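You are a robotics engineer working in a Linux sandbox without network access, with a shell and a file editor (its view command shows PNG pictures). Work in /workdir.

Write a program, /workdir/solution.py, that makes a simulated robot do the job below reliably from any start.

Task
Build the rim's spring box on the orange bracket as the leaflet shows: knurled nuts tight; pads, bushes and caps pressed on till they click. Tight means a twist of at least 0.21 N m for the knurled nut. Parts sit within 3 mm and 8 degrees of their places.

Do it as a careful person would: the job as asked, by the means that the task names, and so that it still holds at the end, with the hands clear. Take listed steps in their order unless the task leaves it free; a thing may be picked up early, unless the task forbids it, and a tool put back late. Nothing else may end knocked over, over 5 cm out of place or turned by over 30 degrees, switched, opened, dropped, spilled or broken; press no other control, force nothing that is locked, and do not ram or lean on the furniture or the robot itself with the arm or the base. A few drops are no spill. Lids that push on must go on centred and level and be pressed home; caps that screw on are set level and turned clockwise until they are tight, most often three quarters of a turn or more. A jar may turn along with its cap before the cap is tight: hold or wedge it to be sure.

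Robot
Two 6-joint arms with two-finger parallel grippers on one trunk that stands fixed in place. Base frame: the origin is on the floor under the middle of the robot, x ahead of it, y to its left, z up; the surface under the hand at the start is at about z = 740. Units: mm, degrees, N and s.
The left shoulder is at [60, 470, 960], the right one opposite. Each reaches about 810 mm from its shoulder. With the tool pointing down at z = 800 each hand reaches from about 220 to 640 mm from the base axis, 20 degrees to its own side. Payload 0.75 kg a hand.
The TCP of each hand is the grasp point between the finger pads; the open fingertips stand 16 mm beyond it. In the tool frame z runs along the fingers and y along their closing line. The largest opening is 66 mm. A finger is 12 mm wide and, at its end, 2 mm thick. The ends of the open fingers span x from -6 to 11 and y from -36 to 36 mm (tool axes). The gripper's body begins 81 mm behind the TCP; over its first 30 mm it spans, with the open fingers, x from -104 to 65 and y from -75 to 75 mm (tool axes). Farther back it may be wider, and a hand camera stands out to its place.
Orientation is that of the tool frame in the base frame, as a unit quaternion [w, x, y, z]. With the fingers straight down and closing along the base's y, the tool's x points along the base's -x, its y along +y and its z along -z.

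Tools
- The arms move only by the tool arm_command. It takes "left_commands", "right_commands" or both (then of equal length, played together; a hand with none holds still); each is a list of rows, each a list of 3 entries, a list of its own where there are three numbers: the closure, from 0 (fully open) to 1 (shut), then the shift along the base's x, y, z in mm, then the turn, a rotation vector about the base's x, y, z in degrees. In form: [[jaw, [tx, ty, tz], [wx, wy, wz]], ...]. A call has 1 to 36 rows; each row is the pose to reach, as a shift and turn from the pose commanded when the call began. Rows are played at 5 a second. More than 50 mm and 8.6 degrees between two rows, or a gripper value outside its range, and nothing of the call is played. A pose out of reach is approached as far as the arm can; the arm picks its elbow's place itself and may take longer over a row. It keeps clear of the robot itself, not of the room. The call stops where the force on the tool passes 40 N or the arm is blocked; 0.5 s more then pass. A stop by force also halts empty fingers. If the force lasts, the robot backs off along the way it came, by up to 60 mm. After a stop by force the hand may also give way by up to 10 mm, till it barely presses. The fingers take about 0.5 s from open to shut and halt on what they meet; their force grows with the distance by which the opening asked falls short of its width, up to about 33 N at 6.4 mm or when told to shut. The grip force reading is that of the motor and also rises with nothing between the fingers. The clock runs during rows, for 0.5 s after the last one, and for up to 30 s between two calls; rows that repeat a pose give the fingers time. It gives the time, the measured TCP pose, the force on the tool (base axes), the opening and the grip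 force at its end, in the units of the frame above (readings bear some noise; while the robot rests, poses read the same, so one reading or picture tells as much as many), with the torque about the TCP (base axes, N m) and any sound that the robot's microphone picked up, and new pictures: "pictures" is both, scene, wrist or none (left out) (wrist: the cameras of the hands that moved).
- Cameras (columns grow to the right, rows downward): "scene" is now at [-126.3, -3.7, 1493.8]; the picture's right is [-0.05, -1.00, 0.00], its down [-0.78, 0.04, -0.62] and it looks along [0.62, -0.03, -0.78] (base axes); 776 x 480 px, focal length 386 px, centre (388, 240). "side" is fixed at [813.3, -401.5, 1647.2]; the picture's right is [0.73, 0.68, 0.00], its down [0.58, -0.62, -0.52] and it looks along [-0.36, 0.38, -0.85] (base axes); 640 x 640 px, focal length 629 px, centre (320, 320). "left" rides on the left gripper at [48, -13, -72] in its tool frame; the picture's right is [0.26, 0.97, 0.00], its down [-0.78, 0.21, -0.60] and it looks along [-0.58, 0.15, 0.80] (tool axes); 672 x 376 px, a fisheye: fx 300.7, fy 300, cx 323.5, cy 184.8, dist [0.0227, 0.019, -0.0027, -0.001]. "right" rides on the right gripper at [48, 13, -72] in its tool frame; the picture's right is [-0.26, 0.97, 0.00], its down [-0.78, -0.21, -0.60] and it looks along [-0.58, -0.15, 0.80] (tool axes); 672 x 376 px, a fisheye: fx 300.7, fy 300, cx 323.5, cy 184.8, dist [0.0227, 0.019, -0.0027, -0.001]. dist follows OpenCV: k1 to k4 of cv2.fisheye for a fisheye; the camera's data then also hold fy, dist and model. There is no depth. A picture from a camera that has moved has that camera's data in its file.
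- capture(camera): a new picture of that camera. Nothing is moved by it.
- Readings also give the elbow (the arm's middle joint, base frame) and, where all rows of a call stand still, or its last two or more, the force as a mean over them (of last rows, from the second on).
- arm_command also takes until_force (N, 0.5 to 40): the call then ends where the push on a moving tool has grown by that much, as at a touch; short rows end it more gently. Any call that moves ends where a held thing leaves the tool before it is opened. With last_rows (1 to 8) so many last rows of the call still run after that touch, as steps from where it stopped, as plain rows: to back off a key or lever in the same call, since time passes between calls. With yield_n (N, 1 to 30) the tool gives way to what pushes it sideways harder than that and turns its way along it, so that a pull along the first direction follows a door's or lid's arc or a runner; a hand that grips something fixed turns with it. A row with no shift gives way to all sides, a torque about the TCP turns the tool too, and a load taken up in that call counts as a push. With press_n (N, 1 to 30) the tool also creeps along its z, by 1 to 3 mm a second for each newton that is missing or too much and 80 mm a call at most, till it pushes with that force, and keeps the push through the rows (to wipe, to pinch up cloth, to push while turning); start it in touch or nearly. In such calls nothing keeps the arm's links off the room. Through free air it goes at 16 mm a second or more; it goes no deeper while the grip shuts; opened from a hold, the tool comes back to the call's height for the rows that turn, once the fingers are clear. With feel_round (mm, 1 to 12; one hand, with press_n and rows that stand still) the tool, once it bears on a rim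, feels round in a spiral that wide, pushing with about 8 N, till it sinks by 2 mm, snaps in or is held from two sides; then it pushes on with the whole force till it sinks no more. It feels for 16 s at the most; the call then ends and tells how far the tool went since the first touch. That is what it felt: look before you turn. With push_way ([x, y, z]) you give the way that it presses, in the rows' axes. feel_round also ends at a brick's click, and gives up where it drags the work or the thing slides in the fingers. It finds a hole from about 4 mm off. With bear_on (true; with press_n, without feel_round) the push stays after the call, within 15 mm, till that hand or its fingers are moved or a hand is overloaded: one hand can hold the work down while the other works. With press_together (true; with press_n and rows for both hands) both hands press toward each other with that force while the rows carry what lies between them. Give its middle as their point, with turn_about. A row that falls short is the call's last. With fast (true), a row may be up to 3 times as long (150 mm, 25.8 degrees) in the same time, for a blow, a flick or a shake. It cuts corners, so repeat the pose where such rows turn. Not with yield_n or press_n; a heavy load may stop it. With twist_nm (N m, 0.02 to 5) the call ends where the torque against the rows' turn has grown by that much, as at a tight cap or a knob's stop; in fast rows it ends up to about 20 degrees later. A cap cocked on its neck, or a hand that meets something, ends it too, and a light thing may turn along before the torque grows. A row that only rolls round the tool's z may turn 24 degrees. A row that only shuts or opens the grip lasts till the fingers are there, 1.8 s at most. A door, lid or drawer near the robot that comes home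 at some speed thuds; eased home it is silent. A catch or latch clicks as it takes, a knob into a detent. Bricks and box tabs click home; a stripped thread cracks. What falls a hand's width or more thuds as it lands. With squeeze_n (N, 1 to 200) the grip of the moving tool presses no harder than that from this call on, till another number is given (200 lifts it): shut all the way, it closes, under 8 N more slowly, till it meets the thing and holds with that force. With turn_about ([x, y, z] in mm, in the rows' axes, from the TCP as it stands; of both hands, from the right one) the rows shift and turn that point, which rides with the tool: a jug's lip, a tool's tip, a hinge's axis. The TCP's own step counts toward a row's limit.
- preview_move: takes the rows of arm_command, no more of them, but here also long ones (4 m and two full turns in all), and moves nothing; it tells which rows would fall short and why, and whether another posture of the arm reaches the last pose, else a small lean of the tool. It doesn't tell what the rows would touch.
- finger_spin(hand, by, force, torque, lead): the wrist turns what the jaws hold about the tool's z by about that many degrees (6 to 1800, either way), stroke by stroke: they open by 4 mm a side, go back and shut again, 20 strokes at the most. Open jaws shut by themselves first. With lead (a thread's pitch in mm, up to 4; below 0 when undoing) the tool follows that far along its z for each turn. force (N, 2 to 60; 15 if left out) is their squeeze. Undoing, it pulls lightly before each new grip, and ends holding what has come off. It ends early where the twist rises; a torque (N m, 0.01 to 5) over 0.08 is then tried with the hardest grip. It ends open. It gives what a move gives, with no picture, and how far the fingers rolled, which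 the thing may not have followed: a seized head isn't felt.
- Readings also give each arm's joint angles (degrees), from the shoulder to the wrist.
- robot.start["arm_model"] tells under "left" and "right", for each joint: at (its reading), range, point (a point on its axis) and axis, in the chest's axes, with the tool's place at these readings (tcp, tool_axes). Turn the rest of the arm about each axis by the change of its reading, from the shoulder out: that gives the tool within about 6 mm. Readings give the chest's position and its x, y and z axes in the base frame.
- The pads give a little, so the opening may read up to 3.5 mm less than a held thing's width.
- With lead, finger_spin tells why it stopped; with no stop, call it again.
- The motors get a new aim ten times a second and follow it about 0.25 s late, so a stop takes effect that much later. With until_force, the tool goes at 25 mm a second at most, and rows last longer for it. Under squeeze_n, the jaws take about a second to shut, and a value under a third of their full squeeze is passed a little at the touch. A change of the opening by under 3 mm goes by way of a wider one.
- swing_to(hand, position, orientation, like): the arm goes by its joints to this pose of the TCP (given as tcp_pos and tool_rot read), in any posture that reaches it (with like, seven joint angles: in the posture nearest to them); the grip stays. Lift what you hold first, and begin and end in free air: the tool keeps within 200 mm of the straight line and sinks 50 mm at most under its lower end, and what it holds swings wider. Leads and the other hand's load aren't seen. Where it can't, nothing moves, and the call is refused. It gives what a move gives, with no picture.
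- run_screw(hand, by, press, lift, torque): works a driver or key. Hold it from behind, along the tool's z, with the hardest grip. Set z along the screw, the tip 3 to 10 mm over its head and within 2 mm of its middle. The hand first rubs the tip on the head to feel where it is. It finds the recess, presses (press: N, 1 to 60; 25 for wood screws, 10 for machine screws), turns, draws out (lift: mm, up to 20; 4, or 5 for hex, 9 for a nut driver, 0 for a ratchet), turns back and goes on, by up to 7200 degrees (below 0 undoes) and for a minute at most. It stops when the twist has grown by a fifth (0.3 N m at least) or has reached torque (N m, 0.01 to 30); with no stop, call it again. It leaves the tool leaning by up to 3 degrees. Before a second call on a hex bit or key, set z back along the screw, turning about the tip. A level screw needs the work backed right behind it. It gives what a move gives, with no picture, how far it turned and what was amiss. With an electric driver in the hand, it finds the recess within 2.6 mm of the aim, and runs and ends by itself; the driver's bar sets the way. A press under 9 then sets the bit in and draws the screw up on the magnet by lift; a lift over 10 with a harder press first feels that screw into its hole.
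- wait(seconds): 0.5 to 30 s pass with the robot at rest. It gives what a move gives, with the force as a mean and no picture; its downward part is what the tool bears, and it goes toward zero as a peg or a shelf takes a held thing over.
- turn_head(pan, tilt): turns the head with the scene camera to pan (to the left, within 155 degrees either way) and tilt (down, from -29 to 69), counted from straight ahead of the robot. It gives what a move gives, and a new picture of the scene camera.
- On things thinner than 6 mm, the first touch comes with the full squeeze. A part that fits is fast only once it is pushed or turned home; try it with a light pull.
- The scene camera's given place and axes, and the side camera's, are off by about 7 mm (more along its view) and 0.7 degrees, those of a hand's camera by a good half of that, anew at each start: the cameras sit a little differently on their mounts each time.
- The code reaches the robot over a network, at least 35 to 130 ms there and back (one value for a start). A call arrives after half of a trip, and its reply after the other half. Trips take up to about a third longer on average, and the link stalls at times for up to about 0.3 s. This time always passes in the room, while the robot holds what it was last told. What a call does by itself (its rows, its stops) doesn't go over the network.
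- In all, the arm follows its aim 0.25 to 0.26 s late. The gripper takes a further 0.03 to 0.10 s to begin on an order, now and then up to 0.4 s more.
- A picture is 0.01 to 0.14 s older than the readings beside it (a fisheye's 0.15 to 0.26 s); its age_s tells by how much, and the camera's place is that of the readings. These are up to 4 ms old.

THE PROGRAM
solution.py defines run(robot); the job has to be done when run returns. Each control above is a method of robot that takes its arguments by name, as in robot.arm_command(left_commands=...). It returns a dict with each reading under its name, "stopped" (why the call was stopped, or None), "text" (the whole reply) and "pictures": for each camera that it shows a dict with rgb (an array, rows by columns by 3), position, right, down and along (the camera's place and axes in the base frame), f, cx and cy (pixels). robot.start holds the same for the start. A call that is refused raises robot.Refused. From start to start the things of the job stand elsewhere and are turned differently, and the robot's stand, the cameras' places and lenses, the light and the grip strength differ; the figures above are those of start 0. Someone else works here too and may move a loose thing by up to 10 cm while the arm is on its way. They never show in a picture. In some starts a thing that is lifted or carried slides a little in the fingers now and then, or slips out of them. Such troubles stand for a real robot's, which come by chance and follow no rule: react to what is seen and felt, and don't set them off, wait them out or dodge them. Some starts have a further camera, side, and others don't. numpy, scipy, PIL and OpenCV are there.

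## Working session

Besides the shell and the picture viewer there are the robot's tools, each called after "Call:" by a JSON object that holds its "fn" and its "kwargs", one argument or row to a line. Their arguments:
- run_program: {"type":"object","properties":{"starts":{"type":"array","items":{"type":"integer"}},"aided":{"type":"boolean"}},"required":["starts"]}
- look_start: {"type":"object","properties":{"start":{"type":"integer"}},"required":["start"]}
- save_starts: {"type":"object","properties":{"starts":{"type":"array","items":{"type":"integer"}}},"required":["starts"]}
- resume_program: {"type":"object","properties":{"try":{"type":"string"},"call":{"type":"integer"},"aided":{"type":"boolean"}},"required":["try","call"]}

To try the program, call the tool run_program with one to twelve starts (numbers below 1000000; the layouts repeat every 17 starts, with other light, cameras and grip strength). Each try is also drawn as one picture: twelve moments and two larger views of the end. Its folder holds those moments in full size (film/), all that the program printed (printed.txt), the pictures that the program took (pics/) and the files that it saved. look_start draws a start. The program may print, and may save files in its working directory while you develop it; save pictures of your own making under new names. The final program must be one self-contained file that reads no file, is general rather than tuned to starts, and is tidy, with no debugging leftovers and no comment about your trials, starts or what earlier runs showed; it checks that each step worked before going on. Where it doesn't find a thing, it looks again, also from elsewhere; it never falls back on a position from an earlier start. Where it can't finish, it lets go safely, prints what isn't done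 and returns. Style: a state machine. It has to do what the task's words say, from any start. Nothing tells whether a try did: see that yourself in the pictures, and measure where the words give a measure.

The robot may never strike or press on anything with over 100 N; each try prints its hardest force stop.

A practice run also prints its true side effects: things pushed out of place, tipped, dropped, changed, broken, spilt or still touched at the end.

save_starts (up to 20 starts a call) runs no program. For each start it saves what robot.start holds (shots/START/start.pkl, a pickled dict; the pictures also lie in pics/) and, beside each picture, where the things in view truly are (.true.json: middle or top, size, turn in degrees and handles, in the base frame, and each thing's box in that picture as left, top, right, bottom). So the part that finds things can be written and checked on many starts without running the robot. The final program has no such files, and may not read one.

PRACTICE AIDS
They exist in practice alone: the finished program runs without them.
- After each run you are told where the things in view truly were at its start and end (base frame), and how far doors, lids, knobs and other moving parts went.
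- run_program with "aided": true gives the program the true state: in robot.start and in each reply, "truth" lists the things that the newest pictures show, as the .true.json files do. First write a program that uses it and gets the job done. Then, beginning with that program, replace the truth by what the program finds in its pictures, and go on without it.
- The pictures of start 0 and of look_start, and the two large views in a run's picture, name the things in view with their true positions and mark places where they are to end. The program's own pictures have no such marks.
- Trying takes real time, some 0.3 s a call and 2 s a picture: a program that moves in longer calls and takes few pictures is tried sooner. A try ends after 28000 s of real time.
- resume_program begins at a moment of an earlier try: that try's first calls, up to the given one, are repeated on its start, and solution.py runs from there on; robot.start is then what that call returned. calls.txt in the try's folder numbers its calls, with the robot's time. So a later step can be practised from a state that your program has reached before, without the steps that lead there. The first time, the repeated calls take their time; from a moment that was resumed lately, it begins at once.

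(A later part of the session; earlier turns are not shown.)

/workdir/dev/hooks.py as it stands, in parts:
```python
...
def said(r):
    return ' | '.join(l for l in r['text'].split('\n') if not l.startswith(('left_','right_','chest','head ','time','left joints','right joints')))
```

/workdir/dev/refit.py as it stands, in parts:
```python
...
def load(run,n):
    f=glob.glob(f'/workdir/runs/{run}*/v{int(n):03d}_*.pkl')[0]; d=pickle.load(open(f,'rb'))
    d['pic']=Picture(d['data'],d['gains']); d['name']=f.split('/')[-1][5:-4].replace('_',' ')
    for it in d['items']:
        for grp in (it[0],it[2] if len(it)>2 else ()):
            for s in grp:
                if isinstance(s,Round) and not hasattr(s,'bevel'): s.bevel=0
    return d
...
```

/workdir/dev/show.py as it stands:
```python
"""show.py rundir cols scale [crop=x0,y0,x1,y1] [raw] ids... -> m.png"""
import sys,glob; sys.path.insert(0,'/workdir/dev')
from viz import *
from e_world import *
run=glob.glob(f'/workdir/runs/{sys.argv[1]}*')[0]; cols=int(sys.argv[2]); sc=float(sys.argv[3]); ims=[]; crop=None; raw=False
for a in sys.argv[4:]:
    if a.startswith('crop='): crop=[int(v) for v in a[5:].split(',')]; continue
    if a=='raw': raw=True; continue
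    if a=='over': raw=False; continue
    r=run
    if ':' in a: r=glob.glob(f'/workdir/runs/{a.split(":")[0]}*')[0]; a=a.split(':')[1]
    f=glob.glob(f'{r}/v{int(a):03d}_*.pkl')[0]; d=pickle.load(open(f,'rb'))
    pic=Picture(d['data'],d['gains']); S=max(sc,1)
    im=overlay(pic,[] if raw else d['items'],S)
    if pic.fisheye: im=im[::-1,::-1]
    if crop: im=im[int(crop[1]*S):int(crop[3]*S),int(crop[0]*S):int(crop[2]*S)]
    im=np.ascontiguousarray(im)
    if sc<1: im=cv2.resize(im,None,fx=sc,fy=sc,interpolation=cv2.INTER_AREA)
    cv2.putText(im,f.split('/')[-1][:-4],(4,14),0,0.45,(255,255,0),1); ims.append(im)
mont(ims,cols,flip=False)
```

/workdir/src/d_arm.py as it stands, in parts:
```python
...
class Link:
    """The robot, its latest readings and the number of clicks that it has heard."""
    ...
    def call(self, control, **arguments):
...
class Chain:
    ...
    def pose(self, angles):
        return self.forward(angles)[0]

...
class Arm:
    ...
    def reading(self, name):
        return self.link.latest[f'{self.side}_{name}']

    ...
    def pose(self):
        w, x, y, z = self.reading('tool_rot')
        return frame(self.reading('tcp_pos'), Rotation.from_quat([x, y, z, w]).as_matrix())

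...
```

```bash
cd /workdir; W=160 ./L 031 "." "survey|play|settle|sight [a-z ]* \[| off " | awk '/STEP 12/{s=1} /STEP 14/{s=0} !s' | head -170
```

```text
324 ==== STEP 10
324 hold pin tool [25.1 -25.1 87.4] [29]
326 part pin [-1.8 -4.5 -0. 0.3 -0. -0.8] share 0.87 177 v002_pin
330 gap 17.0 32.9
331 part pin [0.6 0.2 0.3 -0.1 0. -0.9] share 0.64 184 v004_pin
331 part pin [0.6 0.2 0.2 -0.1 0. -0.9] share 0.64 183 v005_pin
332 feed -60.5 [1.2 -1.3 -62.5] [-0.1 -0.2 -0.4] [-3.9, -8.0, 5.1]
333 feed -43.0 [0.4 -0.7 -43.6] [0.2 -0.3 -0.4] [-4.1, -8.7, 8.1]
334 feed -25.5 [-1.7 -0.2 -24.4] [-0.1 -0.5 -0.4] [-3.7, -8.6, 7.5]
335 feed -8.0 [-2.2 0.1 -5.1] [-0.2 -1. -0.3] [-2.4, -6.1, 7.9]
335 short -2.9206321916488625
336 part pin [-0.3 0.1 0. -0.1 0. -1.2] share 0.3 86 v007_pin
336 part pin [-0.3 0.1 0. -0.1 0. -1.1] share 0.28 79 v008_pin
337 feed 0.0 [-0.7 -1.3 -0.5] [-0. -0.8 -0.1] [-3.8, -12.0, 12.0]
337 short 0.48801617880587655
338 part pin [-0.6 0.1 0. -0.1 0. -1.] share 0.26 73 v010_pin
338 part pin [-0.6 0.1 0. -0.1 0. -1.] share 0.25 72 v011_pin
338 at [-0.5 -1. -3.8 -0.2 -0.8 -0.2]
338 CKPT 11 call 338
338 ==== STEP 11
340 hold pin cap tool [-19.3 -22.6 -54.5] [21]
342 part pin cap [5.6 1.7 -1.9 0. 0. -0.2] share 1.0 90 v013_pin_cap
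347 gap 16.8 33.0
348 part pin cap [0.2 0.1 -0.2 -0. -0. -0.] share 0.9 69 v014_pin_cap
349 place [-26.4 -17.2 -86.5] 8
351 part pin cap [0.2 -0. -1. -0. 0.5 -0.] share 1.0 77 v016_pin_cap
353 part pin cap [-0.1 0. 0. -0. 0. -0.] share 0.92 71 v018_pin_cap
353 line up 0.4 8.9 [-0.3 -0.1 -0.]
354 feed 9.5 [0.5 0.2 8.2] [-0.2 -0. 0.] [-2.3, 3.3, 2.8]
355 push 3 3.8 [0.8 0.6 7.3] [-0.2 -0.1 -0.2] [-2.8, 3.7, 0.6]
356 back 10.353033882643205 [1.4 -1.7 0.5]
357 push 3 3.7 [1.1 0.5 5.5] [-0.6 -0.1 -0.3] [-2.5, 3.6, 0.7]
358 back 8.860820316921405 [1.4 -0.5 0.4]
359 push 3 5.3 [1.2 0.6 3.6] [-0.3 -0.5 -0.2] [-2.6, 5.2, -2.4]
360 back 9.641875773710467 [1.3 -0.1 0.7]
361 push 3 4.0 [1.6 1.1 3.] [-0.2 -0.4 -0.3] [-1.7, 3.9, -5.4]
362 back 8.757077374735486 [1.7 2.5 1.1]
363 push 3 10.3 [1.7 2.6 3.5] [-0.2 -0.4 -0.5] [-3.0, 10.2, -5.3]
364 SAID heard: snap
364 back 8.462771345342519 [2.5 4.4 2.4]
364 clicked 1
365 part pin cap [0.4 0. -0.2 0. -0.1 0.] share 0.95 73 v020_pin_cap
365 at [1.2 0.5 -0.4 1.3 -0.7 -0.4]
370 part pin cap [-0.1 0.1 -0.1 0.4 1. -0.] share 1.0 88 v022_pin_cap
370 INSPECT pin cap [-0.1 0.1 -0.1 0.4 1. -0.] 1.0
375 part pin [0.5 0.2 -1.5 -0.4 0.2 0.] share 0.7 53 v024_pin
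375 INSPECT pin [0.5 0.2 -1.5 -0.4 0.2 0.] 0.7
375 CKPT 12 call 375
422 ==== STEP 14
425 hold spring tool [1.8 -4.8 42.] [11, 5, 7, 11]
427 part spring [-0.4 -0.3 -0. 0. -0. -0.] share 0.96 153 v053_spring
433 gap 24.5 32.9
434 part spring [-0.6 -0. 0.3 -0. -0.2 0.] share 0.77 80 v055_spring
435 place [2.5 -4.4 60.] 2
437 part spring [0.1 0. 0.2 0.1 -1.2 -0.] share 0.93 94 v057_spring
440 part spring [-0. 0. 0. 0.1 -0. -0.] share 0.91 91 v059_spring
440 line up 2.0 10.7 [0.3 0.3 -0.1]
443 part spring [0. 0. 0. 0. -0. -0.] share 0.92 92 v061_spring
443 line up 0.3 5.1 [0.6 0. 0.]
444 dip [-2.3 0.4 76.4] [-3.1, -3.7, -0.1]
445 feed 56.8 [-2.7 -0.7 54.9] [0.3 0.3 -0.1] [0.9, 1.5, 1.3]
446 feed 37.2 [-3.3 -0.4 35.5] [0.3 0.3 -0.1] [0.4, -1.9, 0.9]
447 feed 17.6 [-1.1 -0.3 19.] [0.2 -0.2 -0.1] [-3.3, -7.0, 1.7]
448 feed -2.0 [1.7 -0.4 6.6] [0.2 -0.8 -0.1] [-3.8, -7.2, 8.0]
448 short 8.555622734218538
449 part spring [-1.9 0. 1.3 0. -0.3 -0.] share 0.61 63 v063_spring
449 part spring [4.4 0. 0.6 -0. 1.5 -0.] share 0.49 53 v064_spring
449 at [4.2 0.9 4.6 0.3 -1.3 0.3]
453 part spring [0.4 0.2 6.8 -0.5 2. 0.] share 0.74 93 v066_spring
453 INSPECT spring [0.4 0.2 6.8 -0.5 2. 0.] 0.74
453 CKPT 15 call 453
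453 ==== STEP 15
453 hold spring tool [0. 0. 36.] [1, 4, 7]
455 part spring [-0.4 -0.2 -0. 0. -0. 0.] share 0.94 150 v068_spring
460 gap 24.9 33.3
461 part spring [0.5 -0. 0.2 0.1 -0.2 0.] share 0.79 82 v070_spring
462 place [-0.1 0.2 60.] 0
464 part spring [-0.1 0. 0.2 0.1 -1.1 0.] share 0.9 92 v072_spring
467 part spring [0. 0. -0. 0.1 -0. -0.] share 0.92 93 v074_spring
467 line up 1.9 12.5 [0.2 0.1 0.2]
475 part spring [0.1 0.1 -0. 0.1 -0. -0.] share 0.93 92 v076_spring
475 line up 0.3 10.2 [0.2 -0.1 0.1]
476 dip [0.2 -0.4 77.3] [-1.1, -0.5, 1.7]
477 feed 57.5 [-0.1 -2.2 56.3] [-0.3 0. -0.1] [0.6, 0.6, 0.9]
478 feed 37.7 [-1. -1.9 37.3] [-0.4 -0.1 -0.2] [0.9, -0.2, 1.5]
479 feed 17.8 [-0.9 -2. 17.4] [-0.4 -0.1 -0.3] [0.8, 1.1, 1.6]
480 feed -2.0 [1.3 -2.2 5.8] [-0.4 -0.8 -0.] [-0.4, -3.7, 11.9]
480 short 7.800283114353512
481 part spring [0.1 -0. -1.6 0. -1.8 0.] share 0.44 43 v078_spring
481 part spring [5.6 -0. -0.2 0. 0.5 0.] share 0.35 42 v079_spring
481 at [2.4 -1.1 7.3 -0.3 -2.6 0.1]
485 part spring [0.3 0.2 5.7 -2. 1.6 -0.] share 0.55 66 v081_spring
485 INSPECT spring [0.3 0.2 5.7 -2. 1.6 -0.] 0.55
485 CKPT 16 call 485
485 ==== STEP 16
485 hold keeper tool [1.3 -4.9 30.] [7, 4, 7, 10]
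487 part keeper [-1.6 -0.5 -0. -0. 0. 0.] share 0.74 75 v083_keeper
492 gap 26.6 33.4
493 part keeper [-0.5 0. 0. 0. -0. -0.] share 0.74 68 v085_keeper
494 place [2.6 -4.5 60.] 2
496 part keeper [-0.4 0.1 1.1 -0. -0.3 -0.] share 0.83 73 v087_keeper
498 part keeper [-0. 0. 0. -0. -0. -0.] share 0.86 76 v089_keeper
498 line up 0.7 8.4 [-0.3 0.1 -0.1]
499 dip [-0.6 -0.8 42.9] [0.6, 0.6, 1.5]
500 push 5 0.7 [-0.9 -0.8 38.7] [-0.3 1.2 -0.] [-2.0, -5.1, 0.7]
501 feed 18.3 [-1.1 -0.9 16.7] [0.1 -0.1 0.] [3.5, 5.4, 1.7]
502 feed -2.0 [1.6 -0.9 11.8] [0. -0.9 0.1] [-0.4, -1.5, 17.3]
502 short 13.811484383002483
503 part keeper [0.5 -0. 0.3 0. 0.2 0.] share 0.72 64 v091_keeper
503 at [0.7 -0.8 11.2 0.4 -0.6 0.3]
507 part keeper [1.3 0.1 8.7 0. 1. 0.] share 0.65 62 v093_keeper
507 INSPECT keeper [1.3 0.1 8.7 0. 1. 0.] 0.65
507 CKPT 17 call 507
507 ==== STEP 17
507 hold keeper tool [0. 0. 24.] [1, 3, 6]
509 part keeper [0. 0.8 0. 0. 0. -0.] share 0.64 65 v095_keeper
513 gap 26.7 32.4
514 part keeper [-0.3 -0. -0. -0. -0. 0.] share 0.52 49 v097_keeper
514 part keeper [-0.3 -0. -0. -0. -0. 0.] share 0.51 48 v098_keeper
515 place [-0. 0. 60.] 0
517 part keeper [-0.6 0.1 3.6 -0. 0.9 -0.] share 0.53 47 v100_keeper
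517 part keeper [-0.5 0. 3.5 -0. 0.9 -0.] share 0.55 48 v101_keeper
519 part keeper [0. 0. 0. -0. 0. -0.] share 0.55 48 v103_keeper
519 part keeper [0. 0. 0. -0. 0. -0.] share 0.55 48 v104_keeper
519 line up 0.6 6.5 [-0.1 0. 0.1]
520 dip [-0.7 0.4 40.5] [-2.5, -4.4, 0.7]
521 feed 19.2 [0.8 0. 21.3] [0.2 -0.3 -0.] [0.4, 0.7, 1.8]
522 feed -2.0 [2.6 -0.4 9.9] [0.1 -1.3 -0.1] [-0.8, -1.1, 15.4]
522 short 11.85572333124906
523 part keeper [-1.2 -0. -0.6 -0. -0.1 0.] share 0.38 33 v106_keeper
523 part keeper [1.5 -0. -0.3 0. 0.2 0.] share 0.73 64 v107_keeper
523 at [1.3 0.4 10.1 0.1 -1.1 0.1]
527 part keeper [2.8 0. 5.9 -0.2 2.5 -0.] share 0.9 94 v109_keeper
527 INSPECT keeper [2.8 0. 5.9 -0.2 2.5 -0.] 0.9
527 CKPT 18 call 527
527 ==== STEP 18
527 hold washer tool [1.8 -4.8 42.] [6, 4, 7, 13]
529 part washer [0.1 -0.1 -0. -0. 0. 0.] share 1.0 78 v111_washer
535 gap 22.4 32.9
536 part washer [-1.7 -0. 0.2 -0. 0.2 -0.] share 1.0 71 v113_washer
537 place [2.7 -4.7 60.] 2
539 part washer [-0.4 -0. 0.5 -0. 0.8 -0.] share 0.84 59 v115_washer
542 part washer [0. -0. 0. -0. 0. -0.] share 0.86 60 v117_washer
542 line up 0.1 11.0 [0.7 0.5 0.2]
543 dip [0.8 -0.3 28.4] [0.5, 0.3, 1.4]
544 push 5 -0.1 [0.2 -0.1 22.6] [0.7 2. 0.2] [-2.4, -4.6, -0.1]
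545 feed 10.3 [1.4 -0.8 13.8] [-0.1 -0.1 0.2] [3.9, 7.9, 0.9]
546 feed -2.0 [1.7 -1.1 12.8] [-0. -0.4 0.1] [-4.9, -8.3, 20.3]
546 short 14.758922548986916
547 part washer [0.2 -0. -0.9 0. 0.4 -0.] share 0.58 42 v119_washer
547 part washer [0.2 -0. -0.9 0. 0.4 -0.] share 0.58 42 v120_washer
547 at [1.4 -0.9 13.5 0.3 0. 0.4]
551 part washer [1.4 -0.7 10.5 -0.2 0.9 -0.] share 0.97 76 v122_washer
551 INSPECT washer [1.4 -0.7 10.5 -0.2 0.9 -0.] 0.97
551 CKPT 19 call 551
551 ==== STEP 19
551 hold washer tool [0. 0. 42.] [1, 4, 8]
553 part washer [-0. -0.2 -0. -0. 0. 0.] share 1.0 78 v124_washer
556 gap 22.6 32.9
557 part washer [0.3 -0.1 0.1 -0. 0.1 0.] share 0.96 75 v126_washer
558 place [0. -0.1 60.] 0
560 part washer [0.3 -0.1 -0.5 -0. 0.9 0.] share 0.88 66 v128_washer
563 part washer [0. -0. -0. -0. 0. 0.] share 0.84 65 v130_washer
563 line up 0.4 9.0 [0.6 0.3 0.4]
564 dip [-0.7 -0.1 25.1] [-3.6, -5.3, 0.0]
565 feed 11.5 [0.4 -0.9 16.6] [0.2 -0.3 -0.2] [3.9, 6.3, 0.8]
566 feed -2.0 [0.7 -1.3 15.2] [-0. -1.2 -0.] [-9.1, -12.9, 23.0]
566 short 17.22822179951862
567 part washer [-0. 0. 0.1 0. 0.7 -0.] share 0.86 65 v132_washer
567 at [0.5 0. 15.6 -0.1 -0.5 0.]
```

```bash
cd /workdir; python3 dev/show.py 031 3 2 crop=180,100,500,376 raw 66 81 109 133 83 over 87; ls runs/031*/film
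```

```text
00_474s.png
01_500s.png
02_556s.png
03_587s.png
04_618s.png
05_651s.png
06_725s.png
07_764s.png
08_805s.png
09_848s.png
10_941s.png
11_984s.png
```

View /workdir/m.png

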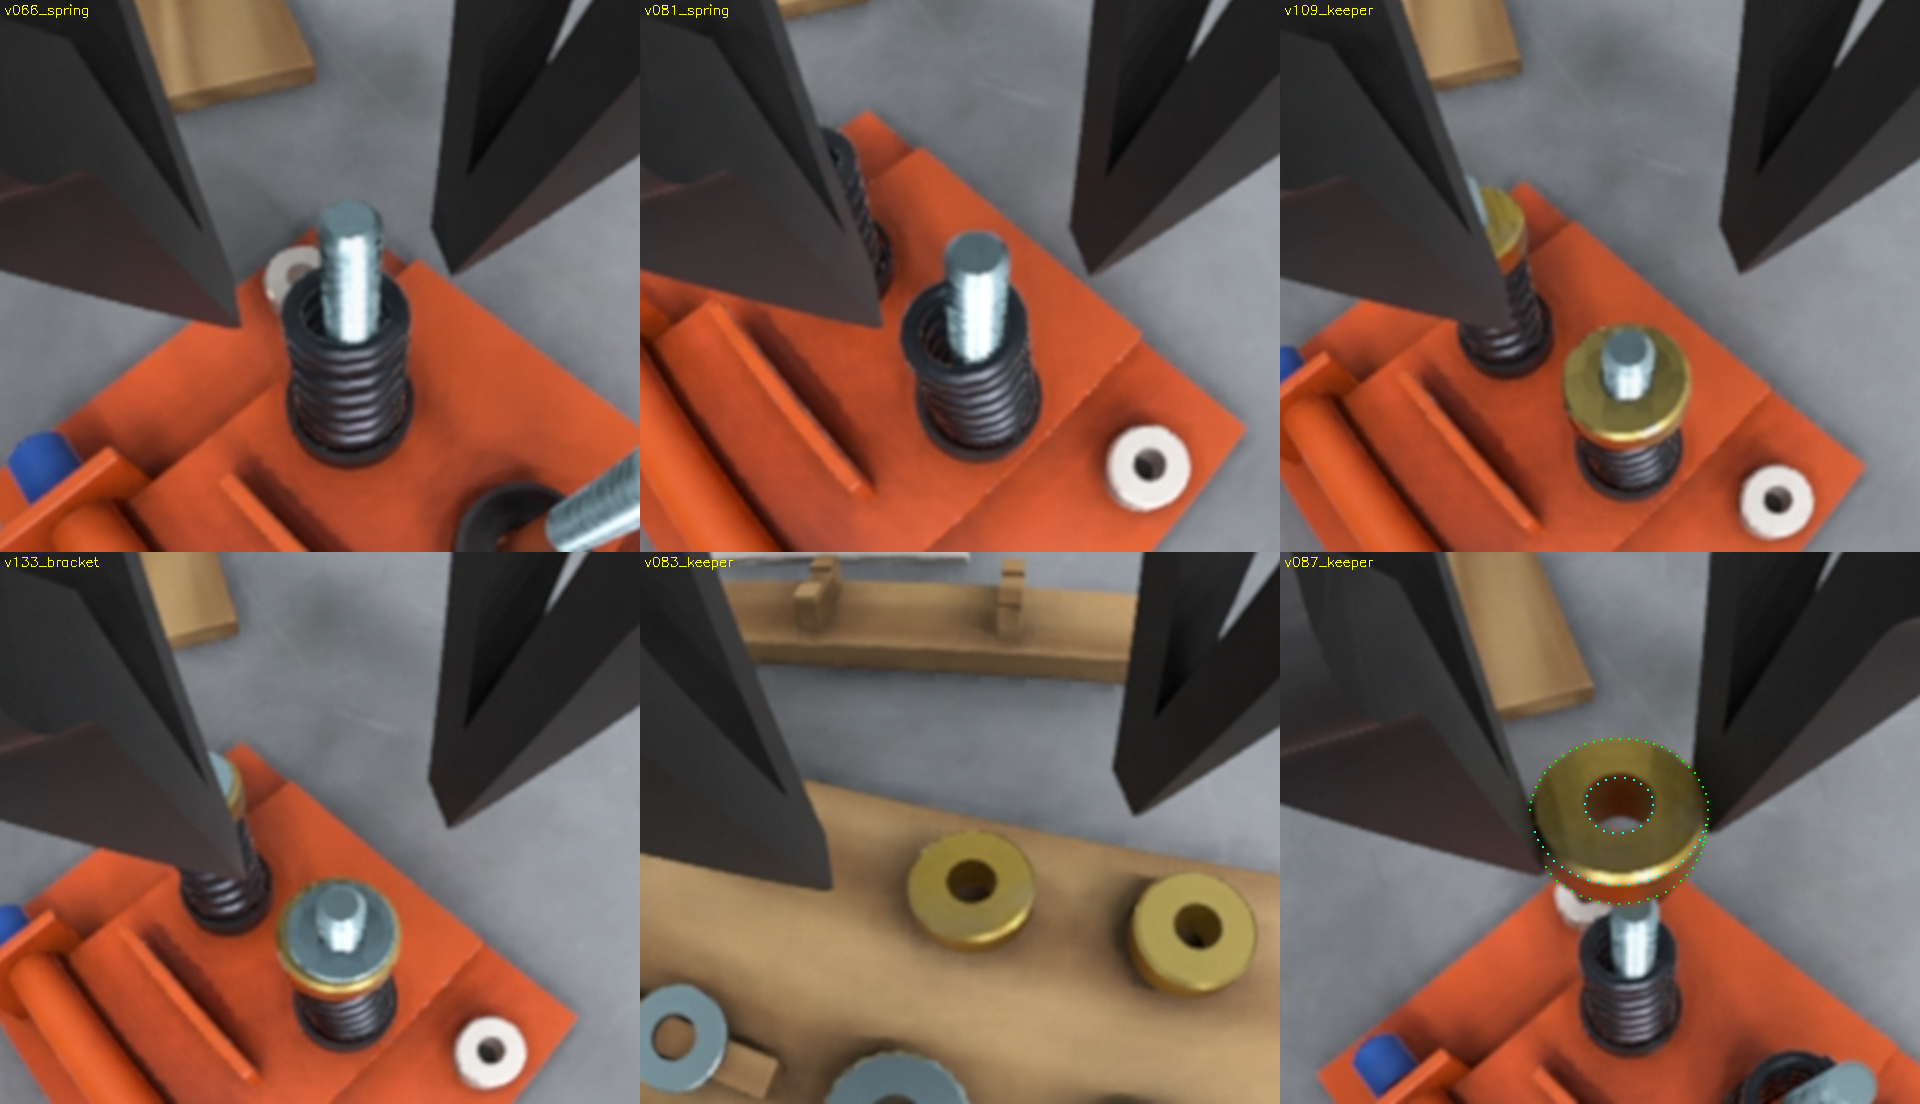

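```bash
cd /workdir; python3 -c "
from PIL import Image
im=Image.open('runs/031_start0/film.png'); print(im.size); w,h=im.size
im.crop((0,int(h*.58),w,h)).save('m.png')"; grep -l -i "place\|goal\|target" shots/0/pics/*.true.json | head; python3 -c "
import json,glob
d=json.load(open(glob.glob('/workdir/shots/0/pics/*side*.true.json')[0])); print(d.keys())
for t in d['things']: print({k:v for k,v in t.items() if k!='box'})" | cut -c1-220
```

```text
(1280, 1000)
dict_keys(['time_s', 'things'])
{'name': 'rim bracket', 'centre': [587.0, 13.0, 794.0], 'size': [184.0, 156.0, 108.0], 'yaw': -82.0, 'tilt': 0, 'foot_top_z': [740.0, 848.0]}
{'name': 'rocker plate', 'centre': [647.0, 245.0, 754.0], 'size': [96.0, 130.0, 28.0], 'yaw': -95.0, 'tilt': 0, 'foot_top_z': [740.0, 768.0]}
{'name': 'hinge pin', 'centre': [671.0, -267.0, 770.0], 'size': [18.0, 18.0, 136.0], 'yaw': 0.0, 'tilt': 90, 'foot_top_z': [759.0, 780.0]}
{'name': 'spring cup', 'centre': [471.0, 290.0, 757.0], 'size': [32.0, 32.0, 10.0], 'yaw': -117.0, 'tilt': 0, 'foot_top_z': [752.0, 762.0]}
{'name': 'coil spring', 'centre': [574.0, -196.0, 774.0], 'size': [26.0, 26.0, 45.0], 'yaw': -99.0, 'tilt': 0, 'foot_top_z': [752.0, 797.0]}
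{'name': 'spring keeper', 'centre': [559.0, -295.0, 758.0], 'size': [28.0, 28.0, 13.0], 'yaw': -99.0, 'tilt': 0, 'foot_top_z': [752.0, 765.0]}
{'name': 'keeper washer', 'centre': [521.0, -188.0, 761.0], 'size': [24.0, 24.0, 2.0], 'yaw': -99.0, 'tilt': 0, 'foot_top_z': [760.0, 762.0]}
{'name': 'spring cup', 'centre': [448.0, 245.0, 757.0], 'size': [32.0, 32.0, 10.0], 'yaw': -117.0, 'tilt': 0, 'foot_top_z': [752.0, 762.0]}
{'name': 'coil spring', 'centre': [566.0, -245.0, 774.0], 'size': [26.0, 26.0, 45.0], 'yaw': -29.0, 'tilt': 0, 'foot_top_z': [752.0, 797.0]}
{'name': 'spring keeper', 'centre': [551.0, -344.0, 758.0], 'size': [28.0, 28.0, 13.0], 'yaw': -99.0, 'tilt': 0, 'foot_top_z': [752.0, 765.0]}
{'name': 'keeper washer', 'centre': [514.0, -238.0, 761.0], 'size': [24.0, 24.0, 2.0], 'yaw': -99.0, 'tilt': 0, 'foot_top_z': [760.0, 762.0]}
{'name': 'pin cap', 'centre': [670.0, -147.0, 770.0], 'size': [18.0, 18.0, 17.0], 'yaw': 0.0, 'tilt': 90, 'foot_top_z': [759.0, 781.0]}
{'name': 'bump pad', 'centre': [447.0, 358.0, 760.0], 'size': [22.0, 22.0, 16.0], 'yaw': -117.0, 'tilt': 0, 'foot_top_z': [752.0, 768.0]}
{'name': 'mounting bush', 'centre': [402.0, 269.0, 759.0], 'size': [24.0, 24.0, 14.0], 'yaw': -117.0, 'tilt': 0, 'foot_top_z': [752.0, 766.0]}
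{'name': 'knurled nut', 'centre': [507.0, -287.0, 758.0], 'size': [28.0, 28.0, 12.0], 'yaw': -99.0, 'tilt': 0, 'foot_top_z': [752.0, 764.0]}
{'name': 'thread cap', 'centre': [463.0, -230.0, 759.0], 'size': [16.0, 16.0, 15.0], 'yaw': -99.0, 'tilt': 0, 'foot_top_z': [752.0, 767.0]}
```

View /workdir/m.png

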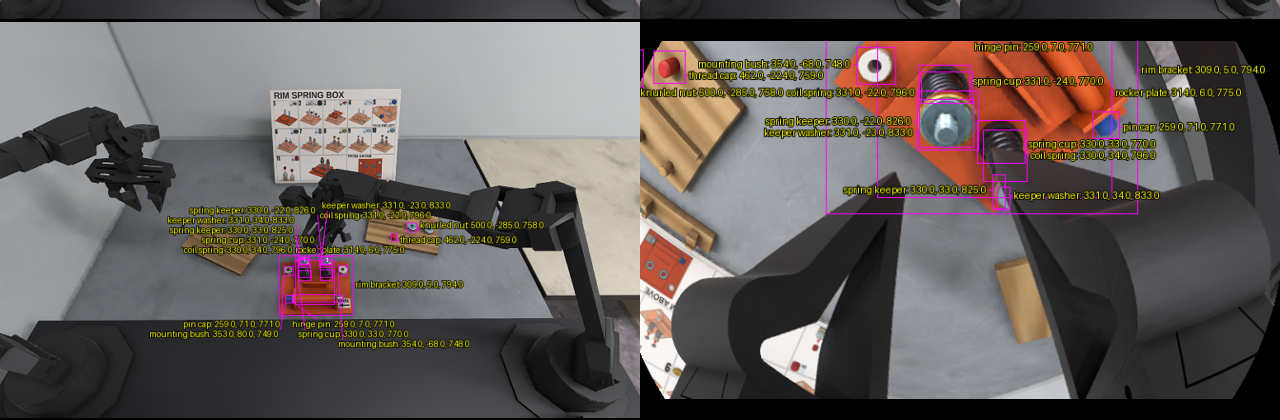

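```bash
cd /workdir; cat > solution.py <<'E'
import sys; sys.path.insert(0,'/workdir/src')
from g_job import *
def run(robot):
    link=Link(robot); h=Arm(link,'right'); h.opening=0
    def show(t): print(t,link.latest['time'],h.angles,h.pose[:3,3],h.reading('force'),said(link.latest),flush=True)
    show('start')
    link.call('arm_command',right_commands=[[1,[0,0,0],[0,0,0]]]*3,press_n=5,feel_round=3,pictures='wrist'); show('feel')
    link.call('wait',seconds=1); show('wait')
    link.call('arm_command',right_commands=[[.45,[0,0,0],[0,0,0]]]*3,pictures='wrist'); show('open')
    link.call('arm_command',right_commands=[[.45,[0,0,8*k],[0,0,0]] for k in range(1,9)],pictures='wrist'); show('up')
E
```

```text
(no output)
```

Call:
{"fn": "resume_program", "kwargs": {
  "try": "031_start0",
  "call": 448
}}

```text
start 0: the program ran to its end; ended at 793 s after 4 calls; force stops 0; side effects: none; picture: runs/032_start0/film.png
truly, at the start (base frame, mm): rim bracket middle [587.0, 13.0, 794.0], turned -82.0 degrees; rocker plate middle [647.0, 245.0, 754.0], turned -95.0 degrees; hinge pin middle [671.0, -267.0, 770.0], turned 0.0 degrees; spring cup middle [471.0, 290.0, 757.0], turned -117.0 degrees; coil spring middle [574.0, -196.0, 774.0], turned -99.0 degrees; spring keeper middle [559.0, -295.0, 758.0], turned -99.0 degrees; keeper washer middle [521.0, -188.0, 761.0], turned -99.0 degrees; spring cup middle [448.0, 245.0, 757.0], turned -117.0 degrees; coil spring middle [566.0, -245.0, 774.0], turned -29.0 degrees; spring keeper middle [551.0, -344.0, 758.0], turned -99.0 degrees; keeper washer middle [514.0, -238.0, 761.0], turned -99.0 degrees; pin cap middle [670.0, -147.0, 770.0], turned 0.0 degrees; bump pad middle [447.0, 358.0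, 760.0], turned -117.0 degrees; mounting bush middle [402.0, 269.0, 759.0], turned -117.0 degrees; knurled nut middle [507.0, -287.0, 758.0], turned -99.0 degrees; thread cap middle [463.0, -230.0, 759.0], turned -99.0 degrees
truly, at the end (base frame, mm): rim bracket middle [309.0, 5.0, 794.0], turned -90.0 degrees; rocker plate middle [314.0, 6.0, 775.0], turned -90.0 degrees; hinge pin middle [259.0, 6.0, 771.0], turned 0.0 degrees; spring cup middle [331.0, -22.0, 770.0], turned -145.0 degrees; coil spring middle [329.0, 34.0, 791.0], turned -76.0 degrees; spring keeper middle [559.0, -295.0, 758.0], turned -99.0 degrees; keeper washer middle [522.0, -188.0, 761.0], turned -99.0 degrees; spring cup middle [330.0, 34.0, 770.0], turned -16.0 degrees; coil spring middle [567.0, -245.0, 774.0], turned -29.0 degrees; spring keeper middle [552.0, -344.0, 758.0], turned -99.0 degrees; keeper washer middle [514.0, -237.0, 761.0], turned -99.0 degrees; pin cap middle [259.0, 71.0, 771.0], turned 0.0 degrees; bump pad middle [367.0, -25.0, 753.0], turned 94.0 degrees; mounting bush middle [354.0, -69.0, 748.0], turned -130.0 degrees; knurled nut middle [507.0, -287.0, 758.0], turned -99.0 degrees; thread cap middle [463.0, -230.0, 759.0], turned -99.0 degrees
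start 769.7 [61.3 50.6 57.6  1.5 67.   0.2] [330.5  33.2 811.8] [-5.6, -12.1, 12.5] 
feel 786.5 [61.4 50.2 59.5  1.4 64.9  1.6] [328.4  32.4 805.9] [-4.2, -9.2, 7.2] the right tool went since the first touch: [-2.0, -0.5, -6.0]
wait 788.1 [61.5 50.4 59.1  1.3 65.3  1.8] [328.5  32.6 805.9] [-4.9, -9.9, 7.6] 
open 790.3 [61.4 50.4 59.2  1.4 65.2  1.8] [328.3  32.7 806.1] [0.5, 2.8, 0.6] 
up 792.5 [62.  48.4 55.1  1.3 73.6  1.2] [321.4  31.8 845. ] [0.6, 2.2, -2.7]
```

```bash
cd /workdir; ls; wc -l src/*.py dev/*.py
```

```text
L
dev
lay.py
m.png
m2.png
mont.py
pics
runs
shots
solution.py
src
start0
   233 src/a_geometry.py
   203 src/b_vision.py
   162 src/c_kit.py
   298 src/d_arm.py
   144 src/e_world.py
   116 src/f_plans.py
   305 src/g_job.py
    66 dev/base.py
    51 dev/bundle.py
    57 dev/driver1.py
    79 dev/driver2.py
    14 dev/fing0.py
    17 dev/fing1.py
    32 dev/fing2.py
    44 dev/geo1.py
    40 dev/geo2.py
    25 dev/hooks.py
    32 dev/kin.py
    18 dev/lays.py
    17 dev/refit.py
    30 dev/rough.py
    20 dev/show.py
    13 dev/t_cap.py
    19 dev/t_corr.py
    15 dev/t_hold.py
    13 dev/t_rack.py
    11 dev/t_survey.py
     6 dev/t_tow.py
    13 dev/tab.py
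    24 dev/viz.py
  2117 total
```

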